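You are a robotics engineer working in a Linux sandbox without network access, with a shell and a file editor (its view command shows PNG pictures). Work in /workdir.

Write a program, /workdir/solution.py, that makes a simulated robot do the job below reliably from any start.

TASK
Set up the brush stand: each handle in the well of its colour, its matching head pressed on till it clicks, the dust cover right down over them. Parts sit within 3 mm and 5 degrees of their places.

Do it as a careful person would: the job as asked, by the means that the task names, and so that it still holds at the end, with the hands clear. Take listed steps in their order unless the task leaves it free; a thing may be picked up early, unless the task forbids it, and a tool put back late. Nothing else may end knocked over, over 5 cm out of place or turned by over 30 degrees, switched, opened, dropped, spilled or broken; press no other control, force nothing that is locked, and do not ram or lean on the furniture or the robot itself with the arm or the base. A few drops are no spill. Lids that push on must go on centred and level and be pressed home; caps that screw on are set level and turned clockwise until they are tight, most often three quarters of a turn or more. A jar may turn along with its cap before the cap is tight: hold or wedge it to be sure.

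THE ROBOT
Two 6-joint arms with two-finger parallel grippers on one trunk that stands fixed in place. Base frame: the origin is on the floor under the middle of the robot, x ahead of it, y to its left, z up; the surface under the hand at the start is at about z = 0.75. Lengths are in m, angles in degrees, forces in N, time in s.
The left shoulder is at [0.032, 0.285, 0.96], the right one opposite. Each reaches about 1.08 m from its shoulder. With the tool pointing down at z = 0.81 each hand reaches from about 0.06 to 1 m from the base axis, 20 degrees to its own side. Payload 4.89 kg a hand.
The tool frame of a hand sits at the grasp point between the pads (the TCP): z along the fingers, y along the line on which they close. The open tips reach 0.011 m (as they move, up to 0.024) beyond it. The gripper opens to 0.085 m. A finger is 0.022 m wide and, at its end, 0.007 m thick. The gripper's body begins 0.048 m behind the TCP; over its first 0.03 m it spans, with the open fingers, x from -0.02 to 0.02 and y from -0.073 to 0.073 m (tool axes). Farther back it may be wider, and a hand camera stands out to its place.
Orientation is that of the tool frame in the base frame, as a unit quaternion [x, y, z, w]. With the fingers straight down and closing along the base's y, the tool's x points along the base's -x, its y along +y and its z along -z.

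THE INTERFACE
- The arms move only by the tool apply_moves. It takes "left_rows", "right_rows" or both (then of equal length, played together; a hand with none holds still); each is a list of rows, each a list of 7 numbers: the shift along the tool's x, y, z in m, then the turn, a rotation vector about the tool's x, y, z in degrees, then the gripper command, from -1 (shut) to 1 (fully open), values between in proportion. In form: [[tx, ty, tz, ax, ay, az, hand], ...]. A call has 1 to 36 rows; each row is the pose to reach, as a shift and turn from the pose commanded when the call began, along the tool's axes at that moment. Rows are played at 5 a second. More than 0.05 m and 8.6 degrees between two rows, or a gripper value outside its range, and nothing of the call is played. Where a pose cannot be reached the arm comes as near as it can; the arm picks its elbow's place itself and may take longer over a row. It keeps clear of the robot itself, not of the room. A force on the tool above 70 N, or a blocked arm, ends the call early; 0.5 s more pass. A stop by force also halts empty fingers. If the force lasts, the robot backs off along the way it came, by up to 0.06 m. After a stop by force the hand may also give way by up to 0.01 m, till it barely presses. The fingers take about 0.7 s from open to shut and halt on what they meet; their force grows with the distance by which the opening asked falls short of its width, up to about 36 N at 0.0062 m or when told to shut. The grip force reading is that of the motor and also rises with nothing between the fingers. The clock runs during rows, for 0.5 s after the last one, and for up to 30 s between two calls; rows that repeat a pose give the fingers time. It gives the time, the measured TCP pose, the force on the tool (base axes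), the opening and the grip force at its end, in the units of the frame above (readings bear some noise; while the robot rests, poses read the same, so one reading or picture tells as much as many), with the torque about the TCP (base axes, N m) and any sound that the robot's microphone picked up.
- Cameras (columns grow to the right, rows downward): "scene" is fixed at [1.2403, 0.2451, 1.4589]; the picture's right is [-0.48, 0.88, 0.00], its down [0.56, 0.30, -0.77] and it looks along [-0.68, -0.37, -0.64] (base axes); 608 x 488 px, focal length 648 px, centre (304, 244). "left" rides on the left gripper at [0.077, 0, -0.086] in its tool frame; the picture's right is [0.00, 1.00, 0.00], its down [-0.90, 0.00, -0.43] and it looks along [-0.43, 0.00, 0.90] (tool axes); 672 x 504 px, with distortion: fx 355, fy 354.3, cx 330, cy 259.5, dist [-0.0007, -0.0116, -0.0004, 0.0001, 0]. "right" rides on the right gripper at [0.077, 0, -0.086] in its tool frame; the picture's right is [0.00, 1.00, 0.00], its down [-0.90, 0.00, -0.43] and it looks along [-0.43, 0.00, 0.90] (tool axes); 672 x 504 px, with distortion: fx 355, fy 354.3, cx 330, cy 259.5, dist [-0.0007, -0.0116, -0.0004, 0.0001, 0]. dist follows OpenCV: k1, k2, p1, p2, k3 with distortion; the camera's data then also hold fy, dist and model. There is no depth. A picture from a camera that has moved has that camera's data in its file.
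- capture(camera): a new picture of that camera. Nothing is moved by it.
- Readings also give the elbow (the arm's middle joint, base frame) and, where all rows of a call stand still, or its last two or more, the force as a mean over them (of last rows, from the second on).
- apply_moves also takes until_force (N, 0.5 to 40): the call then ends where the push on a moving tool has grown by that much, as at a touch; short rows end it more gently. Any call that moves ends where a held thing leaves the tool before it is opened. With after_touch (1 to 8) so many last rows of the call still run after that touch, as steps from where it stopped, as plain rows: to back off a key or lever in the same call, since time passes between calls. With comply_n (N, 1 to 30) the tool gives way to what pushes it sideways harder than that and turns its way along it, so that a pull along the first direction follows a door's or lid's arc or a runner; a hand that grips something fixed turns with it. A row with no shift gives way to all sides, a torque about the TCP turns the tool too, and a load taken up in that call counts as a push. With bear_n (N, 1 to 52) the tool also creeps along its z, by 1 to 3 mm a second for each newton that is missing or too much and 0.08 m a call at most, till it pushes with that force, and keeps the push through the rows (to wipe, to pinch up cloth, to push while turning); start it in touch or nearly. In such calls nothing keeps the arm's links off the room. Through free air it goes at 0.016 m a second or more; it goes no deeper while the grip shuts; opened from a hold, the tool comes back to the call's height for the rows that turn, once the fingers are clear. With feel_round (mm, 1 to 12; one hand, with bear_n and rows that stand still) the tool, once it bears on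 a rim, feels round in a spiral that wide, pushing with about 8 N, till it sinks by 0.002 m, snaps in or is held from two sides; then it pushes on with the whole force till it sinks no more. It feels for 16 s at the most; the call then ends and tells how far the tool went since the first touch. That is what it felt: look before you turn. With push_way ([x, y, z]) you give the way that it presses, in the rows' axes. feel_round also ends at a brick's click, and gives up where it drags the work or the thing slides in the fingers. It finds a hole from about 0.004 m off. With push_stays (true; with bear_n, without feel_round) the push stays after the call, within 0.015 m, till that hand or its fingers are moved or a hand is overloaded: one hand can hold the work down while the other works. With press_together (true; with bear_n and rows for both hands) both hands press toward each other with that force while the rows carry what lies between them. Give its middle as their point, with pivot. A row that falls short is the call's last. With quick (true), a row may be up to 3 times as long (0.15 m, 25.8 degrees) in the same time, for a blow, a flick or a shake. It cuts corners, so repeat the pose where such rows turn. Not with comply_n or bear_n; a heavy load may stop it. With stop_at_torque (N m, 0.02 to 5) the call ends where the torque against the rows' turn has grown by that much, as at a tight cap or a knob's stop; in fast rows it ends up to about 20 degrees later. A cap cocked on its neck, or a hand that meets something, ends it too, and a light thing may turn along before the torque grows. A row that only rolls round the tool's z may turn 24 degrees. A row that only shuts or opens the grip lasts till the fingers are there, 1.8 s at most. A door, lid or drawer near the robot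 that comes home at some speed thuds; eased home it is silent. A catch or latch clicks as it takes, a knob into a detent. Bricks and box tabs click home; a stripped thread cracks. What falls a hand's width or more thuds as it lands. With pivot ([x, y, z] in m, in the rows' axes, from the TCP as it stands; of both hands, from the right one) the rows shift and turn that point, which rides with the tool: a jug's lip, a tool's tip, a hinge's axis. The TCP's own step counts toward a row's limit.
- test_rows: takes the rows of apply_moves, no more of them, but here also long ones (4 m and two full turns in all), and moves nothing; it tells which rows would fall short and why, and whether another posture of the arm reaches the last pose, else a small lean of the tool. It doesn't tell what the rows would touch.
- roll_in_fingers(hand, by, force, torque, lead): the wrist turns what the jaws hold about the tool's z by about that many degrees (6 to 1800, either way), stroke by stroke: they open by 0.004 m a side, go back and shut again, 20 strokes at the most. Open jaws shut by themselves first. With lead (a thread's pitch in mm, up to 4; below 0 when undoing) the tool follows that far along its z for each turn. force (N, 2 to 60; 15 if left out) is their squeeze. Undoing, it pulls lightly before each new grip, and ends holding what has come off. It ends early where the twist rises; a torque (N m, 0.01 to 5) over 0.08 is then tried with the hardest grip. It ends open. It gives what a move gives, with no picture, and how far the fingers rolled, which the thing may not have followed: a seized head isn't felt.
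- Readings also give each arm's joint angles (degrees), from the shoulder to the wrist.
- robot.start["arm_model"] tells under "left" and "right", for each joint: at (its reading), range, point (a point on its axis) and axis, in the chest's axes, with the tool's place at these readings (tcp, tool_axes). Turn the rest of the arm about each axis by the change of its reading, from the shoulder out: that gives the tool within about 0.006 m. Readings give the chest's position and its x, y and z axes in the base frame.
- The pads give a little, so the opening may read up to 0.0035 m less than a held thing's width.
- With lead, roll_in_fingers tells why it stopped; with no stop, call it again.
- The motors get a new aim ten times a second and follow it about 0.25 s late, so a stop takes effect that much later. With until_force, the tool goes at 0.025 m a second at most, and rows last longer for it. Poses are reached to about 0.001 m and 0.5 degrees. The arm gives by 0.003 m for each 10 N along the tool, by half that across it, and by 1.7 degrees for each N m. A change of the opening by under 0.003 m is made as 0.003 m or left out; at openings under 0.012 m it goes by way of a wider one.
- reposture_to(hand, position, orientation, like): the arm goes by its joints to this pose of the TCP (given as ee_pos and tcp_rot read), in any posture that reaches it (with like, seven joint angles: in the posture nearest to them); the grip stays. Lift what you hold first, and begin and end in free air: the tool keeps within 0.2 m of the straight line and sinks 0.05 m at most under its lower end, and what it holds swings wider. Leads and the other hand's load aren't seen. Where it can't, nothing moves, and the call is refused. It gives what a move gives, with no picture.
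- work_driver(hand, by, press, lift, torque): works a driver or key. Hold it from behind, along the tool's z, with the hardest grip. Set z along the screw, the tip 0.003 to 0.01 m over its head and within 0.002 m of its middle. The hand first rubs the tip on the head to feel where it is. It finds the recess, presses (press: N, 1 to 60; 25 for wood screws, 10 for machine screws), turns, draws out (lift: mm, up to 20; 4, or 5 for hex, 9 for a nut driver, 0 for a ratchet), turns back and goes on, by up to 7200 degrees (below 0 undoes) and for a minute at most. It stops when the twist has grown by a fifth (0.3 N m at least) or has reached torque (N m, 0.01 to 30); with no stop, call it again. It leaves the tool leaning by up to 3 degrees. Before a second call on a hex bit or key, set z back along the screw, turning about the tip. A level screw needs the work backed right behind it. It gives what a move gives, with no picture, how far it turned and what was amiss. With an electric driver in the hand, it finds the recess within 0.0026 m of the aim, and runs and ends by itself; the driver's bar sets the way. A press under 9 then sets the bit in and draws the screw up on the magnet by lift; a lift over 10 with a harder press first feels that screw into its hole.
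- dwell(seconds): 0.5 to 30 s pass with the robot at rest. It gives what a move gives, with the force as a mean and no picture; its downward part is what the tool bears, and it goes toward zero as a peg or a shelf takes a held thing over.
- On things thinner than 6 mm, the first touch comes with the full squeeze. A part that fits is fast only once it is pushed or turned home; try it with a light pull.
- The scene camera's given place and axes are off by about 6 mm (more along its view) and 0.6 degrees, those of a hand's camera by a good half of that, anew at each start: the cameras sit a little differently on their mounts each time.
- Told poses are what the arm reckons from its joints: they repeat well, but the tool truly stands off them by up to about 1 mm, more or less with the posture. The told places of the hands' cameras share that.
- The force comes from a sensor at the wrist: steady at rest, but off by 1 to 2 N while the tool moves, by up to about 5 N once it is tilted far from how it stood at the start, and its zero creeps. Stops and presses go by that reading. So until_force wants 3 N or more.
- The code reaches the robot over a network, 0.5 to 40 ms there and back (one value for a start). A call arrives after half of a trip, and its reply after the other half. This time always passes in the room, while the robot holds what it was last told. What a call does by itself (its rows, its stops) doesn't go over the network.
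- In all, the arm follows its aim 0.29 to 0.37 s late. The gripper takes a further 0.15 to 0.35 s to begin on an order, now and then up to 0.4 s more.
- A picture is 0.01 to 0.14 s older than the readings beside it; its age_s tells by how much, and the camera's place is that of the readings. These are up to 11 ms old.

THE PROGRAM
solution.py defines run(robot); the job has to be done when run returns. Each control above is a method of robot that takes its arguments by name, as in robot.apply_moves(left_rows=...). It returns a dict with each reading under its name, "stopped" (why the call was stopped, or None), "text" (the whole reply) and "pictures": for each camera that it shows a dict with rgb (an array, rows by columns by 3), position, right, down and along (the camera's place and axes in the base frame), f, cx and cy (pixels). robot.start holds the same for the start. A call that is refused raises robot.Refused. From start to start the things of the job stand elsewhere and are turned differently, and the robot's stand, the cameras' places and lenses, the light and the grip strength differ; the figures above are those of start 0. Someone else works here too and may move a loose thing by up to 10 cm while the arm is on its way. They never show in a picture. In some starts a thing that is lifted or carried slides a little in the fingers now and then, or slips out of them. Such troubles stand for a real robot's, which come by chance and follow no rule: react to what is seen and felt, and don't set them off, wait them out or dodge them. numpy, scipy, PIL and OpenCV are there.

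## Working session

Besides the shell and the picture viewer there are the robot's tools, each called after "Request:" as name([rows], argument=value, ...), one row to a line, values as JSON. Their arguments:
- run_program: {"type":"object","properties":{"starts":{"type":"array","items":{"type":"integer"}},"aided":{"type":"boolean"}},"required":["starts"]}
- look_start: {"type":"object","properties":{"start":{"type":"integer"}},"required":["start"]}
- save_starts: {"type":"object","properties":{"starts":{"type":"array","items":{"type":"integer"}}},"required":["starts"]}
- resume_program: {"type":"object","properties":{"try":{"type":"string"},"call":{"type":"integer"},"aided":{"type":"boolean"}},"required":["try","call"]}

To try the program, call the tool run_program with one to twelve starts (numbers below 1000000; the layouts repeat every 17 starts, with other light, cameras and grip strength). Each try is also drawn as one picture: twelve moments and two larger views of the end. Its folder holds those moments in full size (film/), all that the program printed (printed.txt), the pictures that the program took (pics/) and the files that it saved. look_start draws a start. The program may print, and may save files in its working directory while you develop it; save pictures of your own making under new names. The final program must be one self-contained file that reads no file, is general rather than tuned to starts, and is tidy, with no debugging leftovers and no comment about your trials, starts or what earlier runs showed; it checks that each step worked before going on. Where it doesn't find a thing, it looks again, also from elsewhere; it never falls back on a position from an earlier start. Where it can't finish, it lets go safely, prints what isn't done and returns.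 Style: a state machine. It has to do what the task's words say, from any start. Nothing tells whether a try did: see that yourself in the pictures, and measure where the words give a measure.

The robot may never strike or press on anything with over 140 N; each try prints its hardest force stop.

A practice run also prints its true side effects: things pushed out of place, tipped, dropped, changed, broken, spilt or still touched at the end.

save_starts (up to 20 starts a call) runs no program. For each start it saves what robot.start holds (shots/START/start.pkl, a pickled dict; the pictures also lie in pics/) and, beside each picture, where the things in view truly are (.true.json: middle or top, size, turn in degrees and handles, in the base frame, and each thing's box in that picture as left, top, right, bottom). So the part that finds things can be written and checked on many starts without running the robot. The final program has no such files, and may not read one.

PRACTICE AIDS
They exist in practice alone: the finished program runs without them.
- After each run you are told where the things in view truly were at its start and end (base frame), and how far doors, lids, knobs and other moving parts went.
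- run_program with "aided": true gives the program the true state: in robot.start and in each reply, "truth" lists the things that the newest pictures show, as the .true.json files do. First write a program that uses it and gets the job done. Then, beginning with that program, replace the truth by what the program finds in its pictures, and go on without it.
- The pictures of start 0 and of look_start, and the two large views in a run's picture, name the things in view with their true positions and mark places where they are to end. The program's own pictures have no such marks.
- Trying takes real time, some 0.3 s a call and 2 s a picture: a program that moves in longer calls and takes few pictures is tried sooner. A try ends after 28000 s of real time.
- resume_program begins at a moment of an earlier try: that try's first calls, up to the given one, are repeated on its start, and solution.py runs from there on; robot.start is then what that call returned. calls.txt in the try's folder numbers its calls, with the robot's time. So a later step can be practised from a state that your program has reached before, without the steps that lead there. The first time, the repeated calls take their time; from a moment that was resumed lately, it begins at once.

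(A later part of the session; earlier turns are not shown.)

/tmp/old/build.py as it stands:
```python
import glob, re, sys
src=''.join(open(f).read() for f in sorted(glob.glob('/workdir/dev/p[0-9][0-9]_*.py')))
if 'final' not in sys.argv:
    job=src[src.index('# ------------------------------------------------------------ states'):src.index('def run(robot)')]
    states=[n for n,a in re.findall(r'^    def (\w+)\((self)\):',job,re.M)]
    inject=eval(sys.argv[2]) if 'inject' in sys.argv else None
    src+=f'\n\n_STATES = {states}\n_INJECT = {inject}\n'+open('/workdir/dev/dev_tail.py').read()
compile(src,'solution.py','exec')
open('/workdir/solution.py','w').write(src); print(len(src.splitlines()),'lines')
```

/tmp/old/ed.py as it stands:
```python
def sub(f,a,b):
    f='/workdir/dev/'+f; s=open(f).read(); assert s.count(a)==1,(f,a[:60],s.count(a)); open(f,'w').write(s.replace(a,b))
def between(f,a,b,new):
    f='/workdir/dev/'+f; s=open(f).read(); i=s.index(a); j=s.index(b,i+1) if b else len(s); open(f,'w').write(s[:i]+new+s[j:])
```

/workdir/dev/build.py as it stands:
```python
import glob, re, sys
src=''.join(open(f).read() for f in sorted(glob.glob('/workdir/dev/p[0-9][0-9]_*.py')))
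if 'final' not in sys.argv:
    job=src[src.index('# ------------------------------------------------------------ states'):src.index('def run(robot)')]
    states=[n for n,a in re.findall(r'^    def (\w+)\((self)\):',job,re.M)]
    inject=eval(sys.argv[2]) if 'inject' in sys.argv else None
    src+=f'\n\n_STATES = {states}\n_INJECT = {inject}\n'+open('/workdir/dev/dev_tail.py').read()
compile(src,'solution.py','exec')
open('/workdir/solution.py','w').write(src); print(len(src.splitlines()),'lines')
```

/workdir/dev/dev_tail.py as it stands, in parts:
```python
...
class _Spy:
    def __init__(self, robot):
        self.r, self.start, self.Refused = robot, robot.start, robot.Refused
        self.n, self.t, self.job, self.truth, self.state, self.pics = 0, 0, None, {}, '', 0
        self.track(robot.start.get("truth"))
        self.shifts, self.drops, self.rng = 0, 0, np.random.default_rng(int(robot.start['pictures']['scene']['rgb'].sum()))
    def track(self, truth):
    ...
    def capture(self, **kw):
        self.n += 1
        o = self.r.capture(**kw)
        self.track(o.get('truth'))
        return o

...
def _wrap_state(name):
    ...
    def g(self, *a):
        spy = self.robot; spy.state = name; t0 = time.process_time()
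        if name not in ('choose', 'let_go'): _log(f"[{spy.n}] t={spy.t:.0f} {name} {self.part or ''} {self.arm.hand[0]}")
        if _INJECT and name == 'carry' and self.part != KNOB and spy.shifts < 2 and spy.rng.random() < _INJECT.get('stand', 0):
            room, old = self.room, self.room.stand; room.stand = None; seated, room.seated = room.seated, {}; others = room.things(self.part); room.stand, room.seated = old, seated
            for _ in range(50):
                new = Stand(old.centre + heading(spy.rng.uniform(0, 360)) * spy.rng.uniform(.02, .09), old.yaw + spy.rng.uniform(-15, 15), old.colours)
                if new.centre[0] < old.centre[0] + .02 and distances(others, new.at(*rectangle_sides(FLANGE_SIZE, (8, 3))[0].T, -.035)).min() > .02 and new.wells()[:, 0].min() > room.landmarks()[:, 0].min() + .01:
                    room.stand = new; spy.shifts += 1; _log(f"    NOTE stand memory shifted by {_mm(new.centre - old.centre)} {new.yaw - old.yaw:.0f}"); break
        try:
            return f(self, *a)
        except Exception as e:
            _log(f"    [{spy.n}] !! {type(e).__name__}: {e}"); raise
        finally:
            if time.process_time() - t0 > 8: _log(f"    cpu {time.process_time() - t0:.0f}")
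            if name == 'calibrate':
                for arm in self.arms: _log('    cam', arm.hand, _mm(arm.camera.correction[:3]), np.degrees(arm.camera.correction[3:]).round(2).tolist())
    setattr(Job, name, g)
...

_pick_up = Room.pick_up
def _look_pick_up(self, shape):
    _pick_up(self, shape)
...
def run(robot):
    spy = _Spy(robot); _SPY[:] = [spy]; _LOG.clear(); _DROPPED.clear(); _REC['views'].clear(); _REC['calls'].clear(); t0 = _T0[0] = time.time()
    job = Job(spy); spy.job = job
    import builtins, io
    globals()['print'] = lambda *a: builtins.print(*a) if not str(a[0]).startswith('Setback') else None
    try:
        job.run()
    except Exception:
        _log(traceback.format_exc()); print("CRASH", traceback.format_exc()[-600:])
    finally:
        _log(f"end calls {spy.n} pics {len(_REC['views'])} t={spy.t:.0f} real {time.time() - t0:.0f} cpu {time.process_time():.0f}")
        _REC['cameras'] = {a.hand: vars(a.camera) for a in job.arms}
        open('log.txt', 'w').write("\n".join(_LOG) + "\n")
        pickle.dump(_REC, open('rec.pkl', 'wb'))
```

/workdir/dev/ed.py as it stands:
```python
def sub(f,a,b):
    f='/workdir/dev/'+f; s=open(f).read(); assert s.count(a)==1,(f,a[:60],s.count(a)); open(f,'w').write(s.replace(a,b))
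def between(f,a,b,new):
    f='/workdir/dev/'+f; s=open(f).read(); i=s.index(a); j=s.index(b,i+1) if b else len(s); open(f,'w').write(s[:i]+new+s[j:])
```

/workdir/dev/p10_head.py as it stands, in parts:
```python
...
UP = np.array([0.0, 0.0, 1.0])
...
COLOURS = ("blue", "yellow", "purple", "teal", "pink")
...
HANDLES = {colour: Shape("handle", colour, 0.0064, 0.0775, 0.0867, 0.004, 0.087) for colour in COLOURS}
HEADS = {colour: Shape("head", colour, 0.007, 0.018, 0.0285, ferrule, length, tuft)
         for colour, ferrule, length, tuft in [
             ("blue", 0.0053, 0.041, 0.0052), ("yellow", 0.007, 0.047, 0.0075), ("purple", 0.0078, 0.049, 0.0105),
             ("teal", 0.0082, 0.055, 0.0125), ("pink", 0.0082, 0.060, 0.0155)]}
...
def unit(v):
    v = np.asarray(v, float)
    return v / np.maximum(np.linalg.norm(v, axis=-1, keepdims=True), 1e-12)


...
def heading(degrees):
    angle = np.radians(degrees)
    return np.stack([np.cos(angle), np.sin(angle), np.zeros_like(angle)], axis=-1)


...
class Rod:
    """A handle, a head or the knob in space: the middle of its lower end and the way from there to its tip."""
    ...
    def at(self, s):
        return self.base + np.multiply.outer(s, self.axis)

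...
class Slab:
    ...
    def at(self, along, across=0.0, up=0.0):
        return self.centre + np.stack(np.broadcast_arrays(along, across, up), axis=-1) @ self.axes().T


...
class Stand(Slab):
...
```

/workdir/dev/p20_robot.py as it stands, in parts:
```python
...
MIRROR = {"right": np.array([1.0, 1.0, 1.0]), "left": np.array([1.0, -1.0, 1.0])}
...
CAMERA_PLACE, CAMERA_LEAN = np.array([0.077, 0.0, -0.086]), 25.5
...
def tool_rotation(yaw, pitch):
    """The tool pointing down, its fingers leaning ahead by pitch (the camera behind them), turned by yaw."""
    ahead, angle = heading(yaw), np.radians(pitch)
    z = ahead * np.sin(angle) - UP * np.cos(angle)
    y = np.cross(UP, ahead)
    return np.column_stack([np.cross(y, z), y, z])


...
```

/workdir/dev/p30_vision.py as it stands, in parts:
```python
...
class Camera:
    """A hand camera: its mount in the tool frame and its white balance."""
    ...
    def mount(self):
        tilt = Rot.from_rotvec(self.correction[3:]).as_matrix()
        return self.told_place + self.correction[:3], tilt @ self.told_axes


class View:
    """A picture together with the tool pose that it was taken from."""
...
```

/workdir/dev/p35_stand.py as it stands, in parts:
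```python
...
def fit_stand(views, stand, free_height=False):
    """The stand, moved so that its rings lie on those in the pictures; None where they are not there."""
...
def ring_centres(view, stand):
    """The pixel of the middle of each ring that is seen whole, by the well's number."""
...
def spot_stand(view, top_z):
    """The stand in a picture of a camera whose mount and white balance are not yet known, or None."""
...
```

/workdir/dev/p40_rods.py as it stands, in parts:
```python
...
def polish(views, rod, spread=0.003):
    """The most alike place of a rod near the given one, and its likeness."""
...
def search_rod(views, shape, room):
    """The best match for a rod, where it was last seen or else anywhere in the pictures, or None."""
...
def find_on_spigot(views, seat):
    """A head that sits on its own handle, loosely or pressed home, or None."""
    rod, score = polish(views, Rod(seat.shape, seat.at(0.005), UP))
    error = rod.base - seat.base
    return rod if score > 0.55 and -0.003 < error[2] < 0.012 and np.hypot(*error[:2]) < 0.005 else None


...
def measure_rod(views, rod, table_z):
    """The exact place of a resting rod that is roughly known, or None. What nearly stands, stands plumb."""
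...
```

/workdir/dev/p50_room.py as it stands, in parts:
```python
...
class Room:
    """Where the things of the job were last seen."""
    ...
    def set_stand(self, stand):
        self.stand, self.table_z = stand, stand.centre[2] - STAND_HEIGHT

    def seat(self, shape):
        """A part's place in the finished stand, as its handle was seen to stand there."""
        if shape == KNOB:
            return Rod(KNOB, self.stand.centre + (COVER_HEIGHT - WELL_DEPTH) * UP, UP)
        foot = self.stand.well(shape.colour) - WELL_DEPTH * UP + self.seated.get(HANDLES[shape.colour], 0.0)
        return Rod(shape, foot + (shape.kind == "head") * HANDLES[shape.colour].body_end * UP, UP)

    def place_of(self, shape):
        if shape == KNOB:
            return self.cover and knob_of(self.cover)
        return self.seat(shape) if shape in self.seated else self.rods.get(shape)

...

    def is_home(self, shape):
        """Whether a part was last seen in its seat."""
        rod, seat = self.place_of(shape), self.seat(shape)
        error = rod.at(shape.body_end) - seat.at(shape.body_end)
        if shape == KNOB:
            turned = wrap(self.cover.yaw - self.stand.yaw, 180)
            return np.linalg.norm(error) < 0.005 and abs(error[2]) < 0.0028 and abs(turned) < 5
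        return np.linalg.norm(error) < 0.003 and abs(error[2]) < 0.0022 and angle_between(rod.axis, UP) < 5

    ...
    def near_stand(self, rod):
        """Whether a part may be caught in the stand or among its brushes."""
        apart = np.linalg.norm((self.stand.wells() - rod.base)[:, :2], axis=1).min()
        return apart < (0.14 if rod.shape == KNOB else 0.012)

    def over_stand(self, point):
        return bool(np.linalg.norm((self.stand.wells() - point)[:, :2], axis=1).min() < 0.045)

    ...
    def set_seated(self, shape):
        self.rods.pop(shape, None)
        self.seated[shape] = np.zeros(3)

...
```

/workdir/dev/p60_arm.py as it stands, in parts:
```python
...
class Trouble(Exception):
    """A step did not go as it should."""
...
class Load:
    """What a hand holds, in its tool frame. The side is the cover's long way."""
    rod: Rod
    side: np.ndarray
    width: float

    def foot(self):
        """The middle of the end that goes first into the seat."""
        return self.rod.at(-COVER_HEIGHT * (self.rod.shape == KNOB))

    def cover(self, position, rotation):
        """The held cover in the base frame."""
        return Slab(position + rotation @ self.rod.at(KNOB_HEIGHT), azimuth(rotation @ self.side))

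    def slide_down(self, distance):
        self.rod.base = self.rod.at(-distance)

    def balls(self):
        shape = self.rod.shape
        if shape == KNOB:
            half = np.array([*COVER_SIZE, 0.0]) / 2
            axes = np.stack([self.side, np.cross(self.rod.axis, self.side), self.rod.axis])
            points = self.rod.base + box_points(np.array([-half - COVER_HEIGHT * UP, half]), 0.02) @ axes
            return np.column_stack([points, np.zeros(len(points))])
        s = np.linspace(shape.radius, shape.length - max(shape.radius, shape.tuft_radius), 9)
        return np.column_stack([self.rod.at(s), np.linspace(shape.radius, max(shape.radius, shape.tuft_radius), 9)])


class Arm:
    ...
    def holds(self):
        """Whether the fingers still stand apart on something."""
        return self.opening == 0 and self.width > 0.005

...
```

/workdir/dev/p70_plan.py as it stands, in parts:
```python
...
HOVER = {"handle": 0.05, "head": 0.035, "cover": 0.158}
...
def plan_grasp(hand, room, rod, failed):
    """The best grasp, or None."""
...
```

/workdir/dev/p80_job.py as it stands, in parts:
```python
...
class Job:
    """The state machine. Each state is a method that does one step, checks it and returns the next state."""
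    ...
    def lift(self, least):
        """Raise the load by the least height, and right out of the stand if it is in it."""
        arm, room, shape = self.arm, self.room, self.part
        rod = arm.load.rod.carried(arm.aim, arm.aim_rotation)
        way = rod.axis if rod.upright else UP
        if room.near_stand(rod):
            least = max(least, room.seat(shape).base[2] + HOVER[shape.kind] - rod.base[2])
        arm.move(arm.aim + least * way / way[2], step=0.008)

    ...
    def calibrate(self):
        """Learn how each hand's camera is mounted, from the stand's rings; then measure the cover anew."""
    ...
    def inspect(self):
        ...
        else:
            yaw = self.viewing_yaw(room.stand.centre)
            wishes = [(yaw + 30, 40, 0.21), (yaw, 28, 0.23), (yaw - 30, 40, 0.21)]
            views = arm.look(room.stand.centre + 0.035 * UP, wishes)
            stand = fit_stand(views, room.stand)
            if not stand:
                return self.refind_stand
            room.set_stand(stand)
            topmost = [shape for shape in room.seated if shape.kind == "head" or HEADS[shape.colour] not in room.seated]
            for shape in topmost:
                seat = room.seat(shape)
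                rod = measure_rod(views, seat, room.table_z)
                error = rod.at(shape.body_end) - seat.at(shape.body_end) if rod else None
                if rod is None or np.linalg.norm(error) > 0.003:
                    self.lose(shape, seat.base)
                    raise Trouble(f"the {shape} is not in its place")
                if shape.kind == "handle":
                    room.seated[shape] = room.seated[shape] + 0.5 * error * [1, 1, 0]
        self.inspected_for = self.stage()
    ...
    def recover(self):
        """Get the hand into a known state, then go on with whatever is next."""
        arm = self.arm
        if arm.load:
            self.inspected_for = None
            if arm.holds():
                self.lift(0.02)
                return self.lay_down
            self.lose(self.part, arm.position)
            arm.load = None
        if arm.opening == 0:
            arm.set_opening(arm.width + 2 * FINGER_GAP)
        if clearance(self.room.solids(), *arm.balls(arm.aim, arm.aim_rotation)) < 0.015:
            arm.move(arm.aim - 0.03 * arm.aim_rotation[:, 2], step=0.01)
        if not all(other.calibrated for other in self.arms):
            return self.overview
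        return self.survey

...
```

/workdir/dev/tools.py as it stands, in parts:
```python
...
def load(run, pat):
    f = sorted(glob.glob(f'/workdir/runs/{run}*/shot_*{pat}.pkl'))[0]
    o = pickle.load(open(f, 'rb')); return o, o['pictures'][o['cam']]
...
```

```bash
cd /workdir/dev; cat >> lib.py <<'E'
import json
class Raw:
    """views of a final-build run, rebuilt from its picture files; r[n] by picture number. Cameras calibrated anew."""
    def __init__(s,run):
        s.dir=glob.glob(f'/workdir/runs/{run}*')[0]; s.files={}; s.cams={}
        for f in sorted(glob.glob(s.dir+'/pics/*.png'),key=lambda f:int(f.split('/')[-1].split('_')[0])):
            n,h=f.split('/')[-1][:-4].split('_')[:2]
            if int(n) and h in MIRROR: s.files[int(n)]=(h,f)
        l=np.radians(CAMERA_LEAN); s.stand=None
        for h in MIRROR:
            c=Camera.__new__(Camera); j=json.load(open(f'{s.dir}/pics/000_{h}.json')); R=tool_rotation(0,0)
            c.told_axes=R.T@np.array([j['right'],j['down'],j['along']]).T; c.told_place=CAMERA_PLACE.copy(); c.correction=np.zeros(6); c.gain=np.ones(3,np.float32); s.cams[h]=c
        for h in MIRROR:
            ns=[n for n,(hh,_) in s.files.items() if hh==h][:9]; S=[]
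            for n in ns:
                v=s[n]; st=spot_stand(v,.792)
                if st and np.linalg.norm(v.eye-st.centre)<.33: S.append((v,ring_centres(v,st))); last=st
            if len(S)>2: s.stand=calibrate(s.cams[h],S,s.stand or last,.0016 if s.stand else .2) or s.stand
    def __getitem__(s,n):
        h,f=s.files[n]; j=json.load(open(f[:-4]+'.json')); c=s.cams[h]
        R=Rot.from_matrix(np.array([j['right'],j['down'],j['along']]).T@c.told_axes.T).as_matrix()
        v=View(dict(j,rgb=np.array(Image.open(f).convert('RGB'))),c,np.array(j['position'])-R@c.told_place,R,.03); v.n=n; return v
    def between(s,a,b): return [s[n] for n in s.files if a<=n<=b]
E
cat > t_4003.py <<'E'
from lib import *
r=Raw('028_start4003'); print(r.stand, r.cams['right'].correction)
room=Room(); V=r.between(286,290); room.set_stand(fit_stand(V,r.stand))
for c in COLOURS: room.set_seated(HANDLES[c])
for c in ('blue','yellow','purple'): room.set_seated(HEADS[c])
h=HEADS['teal']; seat=room.seat(h)
for a,b in [(286,290),(292,296),(299,303),(305,309),(311,315)]:
    V=r.between(a,b)
    s=search_rod(V,h,room); f=find_on_spigot(V,seat)
    print(a,b,'search',s and ((s.base-seat.base)*1000,s.axis),'spigot',f and ((f.base-seat.base)*1000,f.axis))
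    for yaw in range(0,360,60):
        rod,score=polish(V,Rod(h,seat.at(.003),unit(UP+.3*heading(yaw))))
        m=measure_rod(V,rod,room.table_z)
        print('   ',yaw,round(score,2),(rod.base-seat.base)*1000,rod.axis,m and ((m.base-seat.base)*1000,m.axis))
E
python3 t_4003.py
```

```text
Stand(centre=array([ 0.76, -0.02,  0.79]), yaw=np.float64(95.13546320782125), up=array([0., 0., 1.]), colours=('blue', 'yellow', 'purple', 'teal', 'pink')) [ 0.   -0.   -0.   -0.02 -0.    0.  ]
286 290 search None spigot (array([-2.21, -2.12,  0.14]), array([ 0.08, -0.22,  0.97]))
    0 0.66 [-3.04 -1.94 -2.03] [ 0.17 -0.15  0.97] (array([-0.79, -1.83,  3.17]), array([-0.08, -0.33,  0.94]))
    60 0.55 [-3.68 -4.17 -2.29] [0.16 0.02 0.99] (array([-0.76, -1.81,  3.2 ]), array([-0.08, -0.33,  0.94]))
    120 0.5 [ 1.11 -5.25  3.01] [-0.22 -0.01  0.98] (array([-0.77, -1.82,  3.2 ]), array([-0.08, -0.33,  0.94]))
    180 0.74 [-0.   -2.13  4.72] [-0.22 -0.29  0.93] (array([-0.8 , -1.82,  3.19]), array([-0.08, -0.33,  0.94]))
    240 0.77 [-0.52 -1.56  2.47] [-0.08 -0.31  0.95] (array([-0.79, -1.81,  3.18]), array([-0.08, -0.33,  0.94]))
    300 0.78 [-2.58 -1.37  1.76] [ 0.05 -0.32  0.95] (array([-0.78, -1.81,  3.19]), array([-0.08, -0.33,  0.94]))
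292 296 search None spigot (array([-1.25, -2.86,  0.85]), array([-0.04, -0.17,  0.98]))
    0 0.61 [-3.29 -2.53 -1.51] [ 0.2  -0.11  0.97] (array([-0.51, -1.72,  3.28]), array([-0.09, -0.34,  0.94]))
    60 0.58 [-2.21 -4.8  -3.09] [0.12 0.16 0.98] (array([-0.5 , -1.41,  2.82]), array([-0.07, -0.33,  0.94]))
    120 0.41 [-1.55 -6.26  1.3 ] [-0.3   0.16  0.94] (array([-0.61, -2.  ,  3.42]), array([-0.08, -0.32,  0.95]))
    180 0.73 [-0.18 -1.55  3.79] [-0.17 -0.33  0.93] (array([-0.55, -1.74,  3.28]), array([-0.09, -0.34,  0.94]))
    240 0.75 [-0.2  -1.18  3.21] [-0.13 -0.35  0.93] (array([-0.51, -1.72,  3.31]), array([-0.09, -0.34,  0.93]))
    300 0.73 [-1.61 -1.24  1.84] [ 0.   -0.36  0.93] (array([-0.54, -1.75,  3.28]), array([-0.09, -0.34,  0.94]))
299 303 search None spigot (array([-1.79, -2.59, -0.72]), array([ 0.05, -0.11,  0.99]))
    0 0.69 [-3.04 -2.77 -2.22] [ 0.17 -0.07  0.98] (array([-0.76, -1.58,  3.09]), array([-0.08, -0.34,  0.94]))
    60 0.61 [-1.98 -3.87 -3.66] [0.12 0.17 0.98] (array([-0.88, -1.37,  2.75]), array([-0.05, -0.33,  0.94]))
    120 0.46 [ 1.5  -4.66 -2.44] [-0.16  0.15  0.98] (array([-0.83, -1.51,  3.04]), array([-0.07, -0.34,  0.94]))
    180 0.73 [-0.81 -1.98  1.78] [-0.08 -0.24  0.97] (array([-0.74, -1.57,  3.1 ]), array([-0.08, -0.34,  0.94]))
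    240 0.79 [-0.43 -1.24  3.65] [-0.13 -0.37  0.92] (array([-0.74, -1.58,  3.1 ]), array([-0.08, -0.34,  0.94]))
    300 0.7 [-4.84 -2.11 -0.37] [ 0.17 -0.24  0.96] (array([-0.76, -1.59,  3.1 ]), array([-0.08, -0.34,  0.94]))
305 309 search None spigot (array([-0.14, -4.58,  5.12]), array([-0.22, -0.09,  0.97]))
    0 0.65 [-2.61 -2.27 -0.77] [ 0.19 -0.19  0.96] (array([-0.6 , -1.71,  3.29]), array([-0.08, -0.34,  0.94]))
    60 0.52 [-3.53 -3.61 -0.27] [0.18 0.05 0.98] (array([-0.62, -1.75,  3.29]), array([-0.08, -0.33,  0.94]))
    120 0.71 [ 0.2  -6.2   7.77] [-0.39  0.11  0.91] (array([-0.63, -1.73,  3.3 ]), array([-0.08, -0.34,  0.94]))
    180 0.68 [ 0.49 -5.38  7.1 ] [-0.36 -0.01  0.93] (array([-0.62, -1.7 ,  3.29]), array([-0.08, -0.34,  0.94]))
    240 0.82 [-0.87 -0.49  3.35] [-0.1  -0.43  0.9 ] (array([-0.63, -1.69,  3.28]), array([-0.07, -0.34,  0.94]))
    300 0.82 [-1.83 -1.28  2.61] [-0.02 -0.38  0.93] (array([-0.61, -1.68,  3.29]), array([-0.08, -0.34,  0.94]))
311 315 search None spigot (array([-1.43, -2.95,  4.71]), array([-0.18, -0.1 ,  0.98]))
    0 0.59 [-1.84 -2.22 -3.54] [ 0.22 -0.14  0.97] (array([-0.45, -1.79,  2.93]), array([-0.06, -0.35,  0.94]))
    60 0.5 [-3.36 -4.64 -0.7 ] [0.11 0.14 0.98] (array([-0.43, -1.85,  2.95]), array([-0.06, -0.34,  0.94]))
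    120 0.67 [ 0.33 -6.23  7.39] [-0.37  0.1   0.92] (array([-0.44, -1.82,  2.9 ]), array([-0.06, -0.34,  0.94]))
    180 0.69 [ 2.16 -4.93  7.31] [-0.44 -0.07  0.89] (array([-0.42, -1.79,  2.92]), array([-0.06, -0.35,  0.94]))
    240 0.81 [-1.38 -0.15  2.45] [-0.05 -0.43  0.9 ] (array([-0.45, -1.78,  2.91]), array([-0.06, -0.35,  0.94]))
    300 0.84 [-1.91  0.07  1.96] [-0.02 -0.46  0.89] (array([-0.46, -1.79,  2.9 ]), array([-0.06, -0.35,  0.94]))
```

```bash
cd /workdir/dev; python3 - <<'E'
from ed import sub
sub('p50_room.py','''    def is_home(self, shape):''','''    def topmost(self):
        """The seated parts whose tops show: not the handles on which a head sits or may sit."""
        def covered(handle):
            head = self.place_of(HEADS[handle.colour])
            return head is None or self.near_stand(head)

        return [shape for shape in self.seated if shape.kind == "head" or not covered(shape)]

    def is_home(self, shape):''')
sub('p80_job.py','''            topmost = [shape for shape in room.seated if shape.kind == "head" or HEADS[shape.colour] not in room.seated]
            for shape in topmost:
''','''            for shape in room.topmost():
''')
sub('p60_arm.py','''    """What a hand holds, in its tool frame. The side is the cover's long way."""
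    rod: Rod
    side: np.ndarray
    width: float
''','''    """What a hand holds, in its tool frame. The side is the cover's long way. A swung head may point any way."""
    rod: Rod
    side: np.ndarray
    width: float
    swung: bool = False
''')
sub('p60_arm.py','''        s = np.linspace(shape.radius, shape.length - max''','''        if self.swung:
            return np.array([[*self.rod.at(shape.body_end / 2), shape.length - shape.body_end / 2]])
        s = np.linspace(shape.radius, shape.length - max''')
sub('p80_job.py','''        way = rod.axis if rod.upright else UP
        if room.near_stand(rod):
            least = max(least, room.seat(shape).base[2] + HOVER[shape.kind] - rod.base[2])
''','''        way = rod.axis if rod.upright and shape.kind != "head" else UP
        if room.near_stand(rod):
            clear = room.seat(shape).base[2] + HOVER[shape.kind] + arm.load.swung * shape.length
            least = max(least, clear - rod.base[2])
''')
sub('p80_job.py','''            if arm.holds():
                self.lift(0.02)
''','''            if arm.holds():
                arm.load.swung = self.part.kind == "head" and self.room.over_stand(arm.position)
                self.lift(0.02)
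''')
E
cat >> t_4003.py <<'E'
V=r.between(286,290); rod=measure_rod(V,find_on_spigot(V,seat),room.table_z); room.rods[h]=rod
print(room.topmost())
for hand in MIRROR:
    g=plan_grasp(hand,room,rod,[]); print(hand,g)
E
python3 t_4003.py | tail -12
```

```text
    60 0.5 [-3.36 -4.64 -0.7 ] [0.11 0.14 0.98] (array([-0.43, -1.85,  2.95]), array([-0.06, -0.34,  0.94]))
    120 0.67 [ 0.33 -6.23  7.39] [-0.37  0.1   0.92] (array([-0.44, -1.82,  2.9 ]), array([-0.06, -0.34,  0.94]))
    180 0.69 [ 2.16 -4.93  7.31] [-0.44 -0.07  0.89] (array([-0.42, -1.79,  2.92]), array([-0.06, -0.35,  0.94]))
    240 0.81 [-1.38 -0.15  2.45] [-0.05 -0.43  0.9 ] (array([-0.45, -1.78,  2.91]), array([-0.06, -0.35,  0.94]))
    300 0.84 [-1.91  0.07  1.96] [-0.02 -0.46  0.89] (array([-0.46, -1.79,  2.9 ]), array([-0.06, -0.35,  0.94]))
[Shape(kind='head', colour='blue', radius=0.007, body_end=0.018, gold_end=0.0285, gold_radius=0.0053, length=0.041, tuft_radius=0.0052), Shape(kind='head', colour='yellow', radius=0.007, body_end=0.018, gold_end=0.0285, gold_radius=0.007, length=0.047, tuft_radius=0.0075), Shape(kind='head', colour='purple', radius=0.007, body_end=0.018, gold_end=0.0285, gold_radius=0.0078, length=0.049, tuft_radius=0.0105)]
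right Grasp(position=array([0.74, 0.01, 0.87]), rotation=array([[-0.47,  0.33,  0.81],
       [ 0.47,  0.88, -0.09],
       [-0.75,  0.34, -0.57]]), width=0.014, cost=np.float64(0.5746957520050487), gap=0.004, final=True)
left Grasp(position=array([0.74, 0.01, 0.87]), rotation=array([[-0.47,  0.33,  0.81],
       [ 0.47,  0.88, -0.09],
       [-0.75,  0.34, -0.57]]), width=0.014, cost=np.float64(0.5746957520050487), gap=0.004, final=True)
```

```bash
cd /workdir/dev; python3 - <<'E'
from ed import sub
sub('dev_tail.py','''            if name == 'calibrate':
                for arm''','''            if name == 'calibrate' and _INJECT and _INJECT.get('seated'):
                for k in _INJECT['seated']: self.room.set_seated((HANDLES if k[0] == 'handle' else HEADS)[k[1]])
                self.inspected_for = None
            if name == 'calibrate':
                for arm''')
sub('dev_tail.py','''        self.track(robot.start.get("truth"))
''','''        self.start = dict(self.start); self.start['pictures'] = dict(self.start.get('pictures') or {})
        for cam in ('left', 'right', 'scene'):
            if cam not in self.start['pictures']: self.start['pictures'].update(robot.capture(camera=cam)['pictures'])
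        robot = self
        self.track(robot.start.get("truth"))
''')
sub('dev_tail.py','''_pick_up = Room.pick_up
''','''_check_hold = Job.check_hold
_SWUNG = []
def _fake_check_hold(self, view):
    if _INJECT and self.part.kind == 'head' and self.part not in _SWUNG and self.robot.rng.random() < _INJECT.get('swing', 0):
        _SWUNG.append(self.part); raise Trouble('pretended swing')
    return _check_hold(self, view)
Job.check_hold = _fake_check_hold

_pick_up = Room.pick_up
''')
sub('dev_tail.py','_DROPPED.clear();','_DROPPED.clear(); _SWUNG.clear();')
E
python3 build.py inject "dict(most=0,swing=1,seated=[('handle',c) for c in ('blue','yellow','purple','teal','pink')]+[('head',c) for c in ('blue','yellow','purple','teal')])"
```

```text
2457 lines
```

Request:
resume_program(try="028_start4003", call=244, aided=true)

```text
start 4003: the program ran to its end; ended at 749 s after 157 calls; force stops 0; side effects: none; picture: runs/029_start4003/film.png
truly, at the start (base frame, m): brush stand middle [0.76, -0.023, 0.771], turned -85.0 degrees; brush handle middle [0.671, 0.202, 0.801], turned 98.0 degrees; brush handle middle [0.653, 0.327, 0.801], turned 98.0 degrees; brush handle middle [0.677, 0.161, 0.801], turned 98.0 degrees; brush handle middle [0.665, 0.244, 0.801], turned 98.0 degrees; brush handle middle [0.659, 0.285, 0.801], turned 98.0 degrees; dust cover middle [0.754, 0.257, 0.843], turned 98.0 degrees; powder brush head middle [0.666, -0.242, 0.788], turned 91.0 degrees; blusher brush head middle [0.713, -0.368, 0.767], turned 11.0 degrees; contour brush head middle [0.667, -0.284, 0.782], turned 91.0 degrees; blending brush head middle [0.665, -0.2, 0.781], turned 91.0 degrees; shader brush head middle [0.668, -0.326, 0.778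], turned 91.0 degrees; brush head board middle [0.667, -0.284, 0.758], turned -89.0 degrees; handle board middle [0.715, 0.251, 0.765], turned -82.0 degrees; brush pot middle [0.915, -0.175, 0.798], turned -90.0 degrees
truly, at the end (base frame, m): brush stand middle [0.761, -0.022, 0.771], turned -85.0 degrees; brush handle middle [0.754, 0.053, 0.805], turned 84.0 degrees; brush handle middle [0.757, 0.014, 0.806], turned 107.0 degrees; brush handle middle [0.76, -0.022, 0.805], turned 88.0 degrees; brush handle middle [0.764, -0.06, 0.805], turned 94.0 degrees; brush handle middle [0.768, -0.098, 0.805], turned 90.0 degrees; dust cover middle [0.754, 0.257, 0.843], turned 98.0 degrees; powder brush head middle [0.659, -0.011, 0.762], turned -176.0 degrees; blusher brush head middle [0.754, 0.005, 0.869], turned -170.0 degrees; contour brush head middle [0.761, -0.022, 0.865], turned 54.0 degrees; blending brush head middle [0.764, -0.06, 0.863], turned 159.0 degrees; shader brush head middle [0.768, -0.098, 0.86], turned 99.0 degrees; brush head board middle [0.667, -0.284, 0.758], turned -89.0 degrees; eyebrow pencil cap middle [0.755, -0.573, 0.755], turned 54.0 degrees; pencil drawer middle [0.65, -0.559, 0.691], slid to 0.068 (shut 0.0, open 0.19); handle board middle [0.715, 0.251, 0.765], turned -82.0 degrees
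truly, parts that move: pencil drawer slides from 0 (shut) to 190 (open) mm: 68 at the start, 68 to 68 on the way, 68 at the end; top desk drawer slides from 0 (shut) to 343 (open) mm: 0 at the start, 0 to 0 on the way, 0 at the end
Not in place: pink head, dust cover
```

```bash
cd /workdir; cut -c1-190 runs/029_start4003/log.txt | head -70
```

```text
[0] t=0 overview  r
    stand ('blue', 'yellow', 'purple', 'teal', 'pink') err [ 2.3 -5.1 -1.6] 0.3
    saw dust cover err [  7.1   3.  -10.4] tilt 0/0 yaw 99.1/98.0
[4] t=516 calibrate  r
    [14] !! Trouble: the right camera's pictures of the stand do not agree
    cam right [0. 0. 0.] [0.0, 0.0, 0.0]
    cam left [0. 0. 0.] [0.0, 0.0, 0.0]
[14] t=529 recover  r
[14] t=529 overview  r
    saw dust cover err [ 18.   18.2 -31.2] tilt 0/0 yaw 99.4/98.0
[18] t=538 calibrate  r
    [28] !! Trouble: the right camera's pictures of the stand do not agree
    cam right [0. 0. 0.] [0.0, 0.0, 0.0]
    cam left [0. 0. 0.] [0.0, 0.0, 0.0]
[28] t=551 recover  r
[28] t=551 overview  r
    saw dust cover err [ 17.3  16.7 -30.6] tilt 0/0 yaw 99.4/98.0
[32] t=560 calibrate  r
    [42] !! Trouble: the right camera's pictures of the stand do not agree
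    cam right [0. 0. 0.] [0.0, 0.0, 0.0]
    cam left [0. 0. 0.] [0.0, 0.0, 0.0]
[42] t=573 recover  r
[42] t=573 overview  r
    saw dust cover err [ 17.3  17.6 -30.2] tilt 0/0 yaw 99.3/98.0
[46] t=581 calibrate  r
    [56] !! Trouble: the right camera's pictures of the stand do not agree
    cam right [0. 0. 0.] [0.0, 0.0, 0.0]
    cam left [0. 0. 0.] [0.0, 0.0, 0.0]
[56] t=595 recover  r
[56] t=595 overview  r
    saw dust cover err [ 17.8  17.9 -30.7] tilt 0/0 yaw 99.4/98.0
[60] t=602 calibrate  r
    [70] !! Trouble: the right camera's pictures of the stand do not agree
    cam right [0. 0. 0.] [0.0, 0.0, 0.0]
    cam left [0. 0. 0.] [0.0, 0.0, 0.0]
[70] t=616 recover  r
[70] t=616 overview  r
    saw dust cover err [ 17.3  17.  -30.6] tilt 0/0 yaw 99.4/98.0
[74] t=624 calibrate  r
    [84] !! Trouble: the right camera's pictures of the stand do not agree
    cam right [0. 0. 0.] [0.0, 0.0, 0.0]
    cam left [0. 0. 0.] [0.0, 0.0, 0.0]
[84] t=636 recover  r
[84] t=636 overview  r
    saw dust cover err [ 16.6  15.8 -28.2] tilt 0/0 yaw 99.1/98.0
[88] t=645 calibrate  r
    [98] !! Trouble: the right camera's pictures of the stand do not agree
    cam right [0. 0. 0.] [0.0, 0.0, 0.0]
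    cam left [0. 0. 0.] [0.0, 0.0, 0.0]
[98] t=658 recover  r
[98] t=658 overview  r
    saw dust cover err [ 16.8  16.6 -29. ] tilt 0/0 yaw 99.2/98.0
[102] t=666 calibrate  r
    [112] !! Trouble: the right camera's pictures of the stand do not agree
    cam right [0. 0. 0.] [0.0, 0.0, 0.0]
    cam left [0. 0. 0.] [0.0, 0.0, 0.0]
[112] t=679 recover  r
[112] t=679 overview  r
    stand change [-0.7 -0.1 -0. ] 0.10 err [ 1.9 -5.  -1.5] 0.4
    saw dust cover err [ 16.3  15.9 -28.5] tilt 0/0 yaw 99.1/98.0
[116] t=687 calibrate  r
    [126] !! Trouble: the right camera's pictures of the stand do not agree
    cam right [0. 0. 0.] [0.0, 0.0, 0.0]
    cam left [0. 0. 0.] [0.0, 0.0, 0.0]
[126] t=701 recover  r
[126] t=701 overview  r
    saw dust cover err [ 16.9  17.1 -30.1] tilt 0/0 yaw 99.4/98.0
[130] t=708 calibrate  r
    [140] !! Trouble: the right camera's pictures of the stand do not agree
    cam right [0. 0. 0.] [0.0, 0.0, 0.0]
```

```bash
cd /workdir/dev; python3 - <<'E'
from ed import sub
sub('dev_tail.py','''        try:
            return f(self, *a)
''','''        if name == 'calibrate' and _INJECT and _INJECT.get('cams'):
            for arm in self.arms:
                place, axes, arm.camera.gain = map(np.array, _INJECT['cams'][arm.hand]); arm.camera.gain = arm.camera.gain.astype(np.float32)
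                arm.camera.told_place, arm.camera.told_axes, arm.calibrated = place, axes, True
            c, y, cols = _INJECT['stand0']; self.room.set_stand(Stand(np.array(c), y, cols))
        try:
            return f(self, *a)
''')
E
cat > resume_cfg.py <<'E'
"""resume_cfg.py RUN 'extra dict' : dev build for resuming a final-build run, with its calibration preloaded"""
from lib import *
import subprocess
r=Raw(sys.argv[1]); d=dict(most=0,**eval(sys.argv[2]))
d['cams']={h:[x.tolist() for x in (*c.mount(),c.gain)] for h,c in r.cams.items()}; d['stand0']=(r.stand.centre.tolist(),float(r.stand.yaw),r.stand.colours)
subprocess.run(['python3','build.py','inject',repr(d)])
E
python3 resume_cfg.py 028_start4003 "dict(swing=1,seated=[('handle',c) for c in COLOURS]+[('head',c) for c in ('blue','yellow','purple','teal')])"
```

```text
2462 lines
```

Request:
resume_program(try="028_start4003", call=244, aided=true)

```text
start 4003: the program ran to its end; ended at 1723 s after 745 calls; force stops 0; side effects: none; picture: runs/030_start4003/film.png
truly, at the start (base frame, m): brush stand middle [0.76, -0.023, 0.771], turned -85.0 degrees; brush handle middle [0.671, 0.202, 0.801], turned 98.0 degrees; brush handle middle [0.653, 0.327, 0.801], turned 98.0 degrees; brush handle middle [0.677, 0.161, 0.801], turned 98.0 degrees; brush handle middle [0.665, 0.244, 0.801], turned 98.0 degrees; brush handle middle [0.659, 0.285, 0.801], turned 98.0 degrees; dust cover middle [0.754, 0.257, 0.843], turned 98.0 degrees; powder brush head middle [0.666, -0.242, 0.788], turned 91.0 degrees; blusher brush head middle [0.713, -0.368, 0.767], turned 11.0 degrees; contour brush head middle [0.667, -0.284, 0.782], turned 91.0 degrees; blending brush head middle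 [0.665, -0.2, 0.781], turned 91.0 degrees; shader brush head middle [0.668, -0.326, 0.778], turned 91.0 degrees; brush head board middle [0.667, -0.284, 0.758], turned -89.0 degrees; handle board middle [0.715, 0.251, 0.765], turned -82.0 degrees; brush pot middle [0.915, -0.175, 0.798], turned -90.0 degrees
truly, at the end (base frame, m): brush stand middle [0.761, -0.02, 0.771], turned -85.0 degrees; brush handle middle [0.756, 0.056, 0.805], turned 124.0 degrees; brush handle middle [0.704, 0.22, 0.765], turned 179.0 degrees; brush handle middle [0.761, -0.019, 0.805], turned 88.0 degrees; brush handle middle [0.764, -0.058, 0.805], turned 93.0 degrees; brush handle middle [0.768, -0.096, 0.805], turned 90.0 degrees; dust cover middle [0.709, 0.536, 0.835], turned 90.0 degrees; powder brush head middle [0.659, -0.011, 0.762], turned -176.0 degrees; blusher brush head middle [0.703, 0.156, 0.769], turned -177.0 degrees; contour brush head middle [0.761, -0.019, 0.865], turned 54.0 degrees; blending brush head middle [0.764, -0.058, 0.864], turned 158.0 degrees; shader brush head middle [0.768, -0.096, 0.86], turned 99.0 degrees; brush head board middle [0.667, -0.284, 0.758], turned -89.0 degrees; eyebrow pencil cap middle [0.755, -0.573, 0.755], turned 54.0 degrees; pencil drawer middle [0.65, -0.559, 0.691], slid to 0.068 (shut 0.0, open 0.19); handle board middle [0.713, 0.251, 0.765], turned -82.0 degrees
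truly, parts that move: pencil drawer slides from 0 (shut) to 190 (open) mm: 68 at the start, 68 to 68 on the way, 68 at the end; top desk drawer slides from 0 (shut) to 343 (open) mm: 0 at the start, 0 to 0 on the way, 0 at the end; spray bottle trigger turns from 0 (shut) to 20 (open) degrees: -0 at the start, -0 to -0 on the way, -0 at the end
Not in place: teal handle, blue head, teal head, pink head, dust cover
```

```bash
cd /workdir; cut -c1-190 runs/030_start4003/log.txt | head -120
```

```text
[0] t=0 overview  r
    stand ('blue', 'yellow', 'purple', 'teal', 'pink') err [ 2.9 -6.5 -1.9] 0.4
    saw dust cover err [ 7.2  1.2 -9.8] tilt 0/0 yaw 99.1/98.0
[4] t=516 calibrate  r
    stand change [-5.   5.9  2.2] -0.25 err [-2.2 -0.5  0.3] 0.1
    cam right [0. 0. 0.] [0.0, 0.0, 0.0]
    cam left [0. 0. 0.] [0.0, 0.0, 0.0]
[9] t=526 survey  l
    saw pink head err [-4.9 12.6 14.6] tilt 18/79
[15] t=536 inspect  l
    stand change [ 0.7 -0.1  0. ] -0.32 err [-1.4 -0.6  0.3] -0.2
    [21] !! Trouble: the teal head is not in its place
[21] t=544 recover  l
[21] t=544 survey  l
[27] t=554 inspect  l
[33] t=561 locate teal head l
    saw teal head err [ 0.1 -1.2 -1.2] tilt 20/20
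[37] t=568 take teal head l
    saw teal head err [ 0.  -0.9 -1.4] tilt 19/20
    [41] TRUE MOVED blusher brush head: by [ 0. -2. -1.] to [0.754, 0.003, 0.868] yaw -170.0->-171.0 tilt 20->21 tcp [0.738, 0.011, 0.866]
    [42] TRUE in hand: tool [-0.8 -0.5 -0.2] world [ 0.1 -0.8  0.5] tilt 21 (thought 20)
    [43] TRUE MOVED handle#blue: by [ 0.  2. 32.] to [0.757, 0.016, 0.838] yaw 107.0->107.0 tilt 2->5 tcp [0.738, 0.011, 0.898]
[43] t=578 carry teal head l
    [44] TRUE MOVED handle#blue: by [ 0. -9.  2.] to [0.757, 0.007, 0.84] yaw 107.0->129.0 tilt 5->13 tcp [0.739, 0.015, 0.9]
    [45] !! Trouble: pretended swing
[45] t=580 recover teal head l
    [46] TRUE MOVED handle#blue: by [ 0.  0. 55.] to [0.757, 0.007, 0.895] yaw 129.0->129.0 tilt 13->13 tcp [0.739, 0.015, 0.955]
[46] t=583 lay_down teal head l
    [47] TRUE in hand: tool [-1.   0.1 -0.5] world [-0.4 -1.  -0. ] tilt 82 (thought 82)
    [47] TRUE MOVED handle#blue: by [-48. -34. -84.] to [0.709, -0.027, 0.811] yaw 129.0->-11.0 tilt 13->81 tcp [0.688, -0.08, 0.838]
    [48] TRUE MOVED handle#blue: by [  1.   0. -19.] to [0.71, -0.027, 0.792] yaw -11.0->-12.0 tilt 81->81 tcp [0.688, -0.08, 0.818]
    [49] touch 4.0: stop off seat [-57.2 -75.5 -82.4] F [-0.6  0.7  1.6] w 15.6
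    [49] TRUE in hand: tool [-1.2 -0.8 -0.6] world [-1.4 -0.7 -0.1] tilt 85 (thought 82)
    [49] TRUE MOVED handle#blue: by [  1.   0. -28.] to [0.711, -0.027, 0.764] yaw -12.0->-25.0 tilt 81->97 tcp [0.688, -0.08, 0.778]
    [51] TRUE MOVED blusher brush head: by [ 3. -2. -1.] to [0.687, -0.087, 0.76] yaw 142.0->132.0 tilt 85->84 tcp [0.688, -0.08, 0.778]
[52] t=602 inspect teal head l
    stand change [-0.1  0.8  0. ] -0.28 err [-1.6 -0.3  0.3] -0.4
    [58] !! Trouble: the teal handle is not in its place
[58] t=612 recover teal head l
[58] t=612 survey teal head l
[121] t=704 make_room teal head r
[124] t=711 locate dust cover l
    saw dust cover err [ 0.3 -1.2 -2.3] tilt 0/0 yaw 98.0/98.0
[128] t=717 take dust cover l
    saw dust cover err [ 0.2 -1.1 -1.6] tilt 0/0 yaw 98.0/98.0
    [133] TRUE in hand: tool [-0.5  0.3 -1.5] world [-0.2  0.3  1.6] tilt 0 (thought 0) yaw -0.0
[134] t=730 lay_down dust cover l
    [136] touch 4.0: stop off seat [-50.1 558.6 -13.9] F [-0.6  0.5 -1.8] w 23.8
[139] t=744 inspect dust cover l
    stand change [ 0.  -0.9  0. ] 0.27 err [-1.6 -1.2  0.3] -0.1
[145] t=753 survey dust cover l
    [208] !! Trouble: not in sight: teal handle
[208] t=848 recover dust cover r
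[208] t=848 survey dust cover r
    [270] !! Trouble: not in sight: teal handle
[270] t=937 recover dust cover r
[270] t=937 survey dust cover r
    [332] !! Trouble: not in sight: teal handle
[332] t=1029 recover dust cover r
[332] t=1029 survey dust cover r
    saw teal handle err [-51.8 -99.1 -45.6] tilt 95/0 az -113
[382] t=1101 locate teal handle r
    saw teal handle err [-51.2 -99.  -44.2] tilt 92/0 az -114
[388] t=1111 take teal handle r
    NOT seen teal handle err [-51.2 -99.  -44.2] tilt 92/0 az -114
    [392] TRUE MOVED blusher brush head: by [-3.  2.  0.] to [0.684, -0.085, 0.76] yaw 132.0->131.0 tilt 84->84 tcp [0.696, -0.061, 0.782]
    [393] TRUE in hand: tool [113.6   6.7  37.7] world [51.  99.1 44.2] tilt 0 (thought 92)
    [394] TRUE MOVED blusher brush head: by [ 0. -1. 40.] to [0.684, -0.086, 0.8] yaw 131.0->136.0 tilt 84->86 tcp [0.696, -0.062, 0.822]
    [394] TRUE MOVED handle#blue: by [43. 80. 41.] to [0.754, 0.053, 0.805] yaw -25.0->84.0 tilt 97->0 tcp [0.696, -0.062, 0.822]
    [394] TRUE in hand: tool [17.8 -1.4 11. ] world [ 7.1 19.5  3.1] tilt 99 (thought 92)
[394] t=1123 carry teal handle r
    [395] TRUE MOVED blusher brush head: by [ 23.  84. 148.] to [0.707, -0.002, 0.948] yaw 136.0->-157.0 tilt 86->7 tcp [0.684, -0.003, 0.92]
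    [396] TRUE MOVED blusher brush head: by [ 50.  15. -48.] to [0.757, 0.013, 0.9] yaw -157.0->-157.0 tilt 7->7 tcp [0.734, 0.012, 0.872]
[397] t=1133 put_in teal handle r
    [398] TRUE in hand: tool [16.3 -1.9 11.6] world [ -0.5  -2.  -20. ] tilt 7 (thought 0)
    [399] touch 12.0: stop off seat [ 1.5 -0.1 50.2] F [1.1 0.5 2.7] w 12.9
    [399] !! Trouble: the teal handle meets something over its seat
[399] t=1136 recover teal handle r
    [400] TRUE MOVED blusher brush head: by [ 1.  0. 19.] to [0.758, 0.013, 0.919] yaw -157.0->-157.0 tilt 7->6 tcp [0.735, 0.012, 0.891]
[400] t=1138 lay_down teal handle r
    [401] TRUE MOVED blusher brush head: by [-76. 158. -84.] to [0.682, 0.171, 0.835] yaw -157.0->139.0 tilt 6->86 tcp [0.694, 0.196, 0.858]
    [401] TRUE in hand: tool [18.8 -0.9 11. ] world [ 8.6 19.8  2.7] tilt 97 (thought 90)
    [402] TRUE MOVED blusher brush head: by [ 39.  26. -39.] to [0.721, 0.197, 0.796] yaw 139.0->132.0 tilt 86->86 tcp [0.736, 0.22, 0.818]
    [403] touch 4.0: stop off seat [  9.9 256.8   4.7] F [2.2 1.8 1. ] w 12.9
    [403] TRUE MOVED blusher brush head: by [  0.   0. -28.] to [0.721, 0.197, 0.768] yaw 132.0->123.0 tilt 86->83 tcp [0.736, 0.22, 0.789]
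    [403] TRUE in hand: tool [16.9 -0.8 11.8] world [ 9.6 18.2  1. ] tilt 95 (thought 90)
    [405] TRUE MOVED blusher brush head: by [-5.  4.  0.] to [0.716, 0.201, 0.768] yaw 123.0->135.0 tilt 83->83 tcp [0.736, 0.22, 0.789]
    [405] TRUE MOVED handle#teal: by [-3.  3. -3.] to [0.751, 0.255, 0.765] yaw -30.0->-28.0 tilt 95->90 tcp [0.736, 0.22, 0.789]
[406] t=1156 inspect teal handle r
    stand change [-0.9  0.6  0. ] -0.11 err [-2.5 -0.6  0.3] -0.2
[413] t=1166 locate teal handle r
    saw teal handle err [ -9.6 -18.2   0. ] tilt 90/90 az -118
[419] t=1176 take teal handle r
    NOT seen teal handle err [ -9.7 -17.   -0.1] tilt 89/90 az -119
    [424] TRUE in hand: tool [16.7  0.3 10.2] world [ 9.4 17.2  0.1] tilt 89 (thought 89)
    [425] TRUE MOVED blusher brush head: by [ 0.  0. 40.] to [0.716, 0.201, 0.808] yaw 135.0->135.0 tilt 83->83 tcp [0.735, 0.226, 0.825]
[425] t=1188 carry teal handle r
    [426] TRUE MOVED blusher brush head: by [  40. -191.   92.] to [0.756, 0.01, 0.9] yaw 135.0->-123.0 tilt 83->11 tcp [0.735, 0.012, 0.87]
    [426] TRUE in hand: tool [16.6 -0.6 10.8] world [  0.1  -0.6 -19.8] tilt 2 (thought 0)
[427] t=1196 refind_stand teal handle r
    [428] TRUE MOVED blusher brush head: by [-79. -34.  67.] to [0.677, -0.024, 0.967] yaw -123.0->-129.0 tilt 11->8 tcp [0.664, -0.022, 0.945]
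    [428] TRUE in hand: tool [-1.9  1.1 23.9] world [ 12.8   0.9 -20.3] tilt 11 (thought 29)
    [430] TRUE MOVED blusher brush head: by [ 26. -56.  -1.] to [0.703, -0.08, 0.966] yaw -129.0->-86.0 tilt 8->6 tcp [0.691, -0.089, 0.945]
[431] t=1202 carry teal handle r
    [432] TRUE MOVED blusher brush head: by [ 37.  91. -69.] to [0.74, 0.011, 0.897] yaw -86.0->-117.0 tilt 6->32 tcp [0.736, 0.012, 0.87]
    [432] TRUE in hand: tool [-0.2 -0.  23. ] world [ 19.3   2.6 -12.2] tilt 36 (thought 0)
[433] t=1207 put_in teal handle r
    [435] touch 12.0: free off seat [ 0.5  0.6 -6. ] F [0.4 0.4 8.9] w 0.0
    [435] TRUE MOVED blusher brush head: by [ 20.  27. -89.] to [0.76, 0.038, 0.808] yaw -117.0->81.0 tilt 32->67 tcp [0.736, 0.013, 0.814]
    [435] TRUE MOVED handle#blue: by [1. 2. 1.] to [0.755, 0.055, 0.806] yaw 84.0->86.0 tilt 0->3 tcp [0.736, 0.013, 0.814]
    [435] TRUE in hand: tool [-15.1  13.1  64.4] world [ 60.1  21.6 -21.8] tilt 58 (thought 1)
    [435] !! Trouble: the teal handle slipped out of the fingers
[435] t=1215 recover teal handle r
    [436] TRUE MOVED brush stand: by [0. 2. 0.] to [0.761, -0.02, 0.771] yaw -85.0->-86.0 tilt 0->0 tcp [0.736, 0.012, 0.814]
    [436] TRUE MOVED blusher brush head: by [1. 2. 1.] to [0.761, 0.04, 0.809] yaw 81.0->73.0 tilt 67->66 tcp [0.736, 0.012, 0.814]
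    [436] TRUE MOVED contour brush head: by [0. 3. 0.] to [0.761, -0.019, 0.865] yaw 54.0->54.0 tilt 1->1 tcp [0.736, 0.012, 0.814]
    [436] TRUE MOVED blending brush head: by [0. 2. 1.] to [0.764, -0.058, 0.864] yaw 159.0->158.0 tilt 0->0 tcp [0.736, 0.012, 0.814]
    [436] TRUE MOVED shader brush head: by [0. 2. 0.] to [0.768, -0.096, 0.86] yaw 99.0->99.0 tilt 0->0 tcp [0.736, 0.012, 0.814]
    [436] TRUE MOVED handle#purple: by [0. 2. 0.] to [0.768, -0.096, 0.805] yaw 90.0->90.0 tilt 0->0 tcp [0.736, 0.012, 0.814]
    [436] TRUE MOVED handle#pink: by [0. 2. 0.] to [0.764, -0.058, 0.805] yaw 94.0->93.0 tilt 0->0 tcp [0.736, 0.012, 0.814]
```

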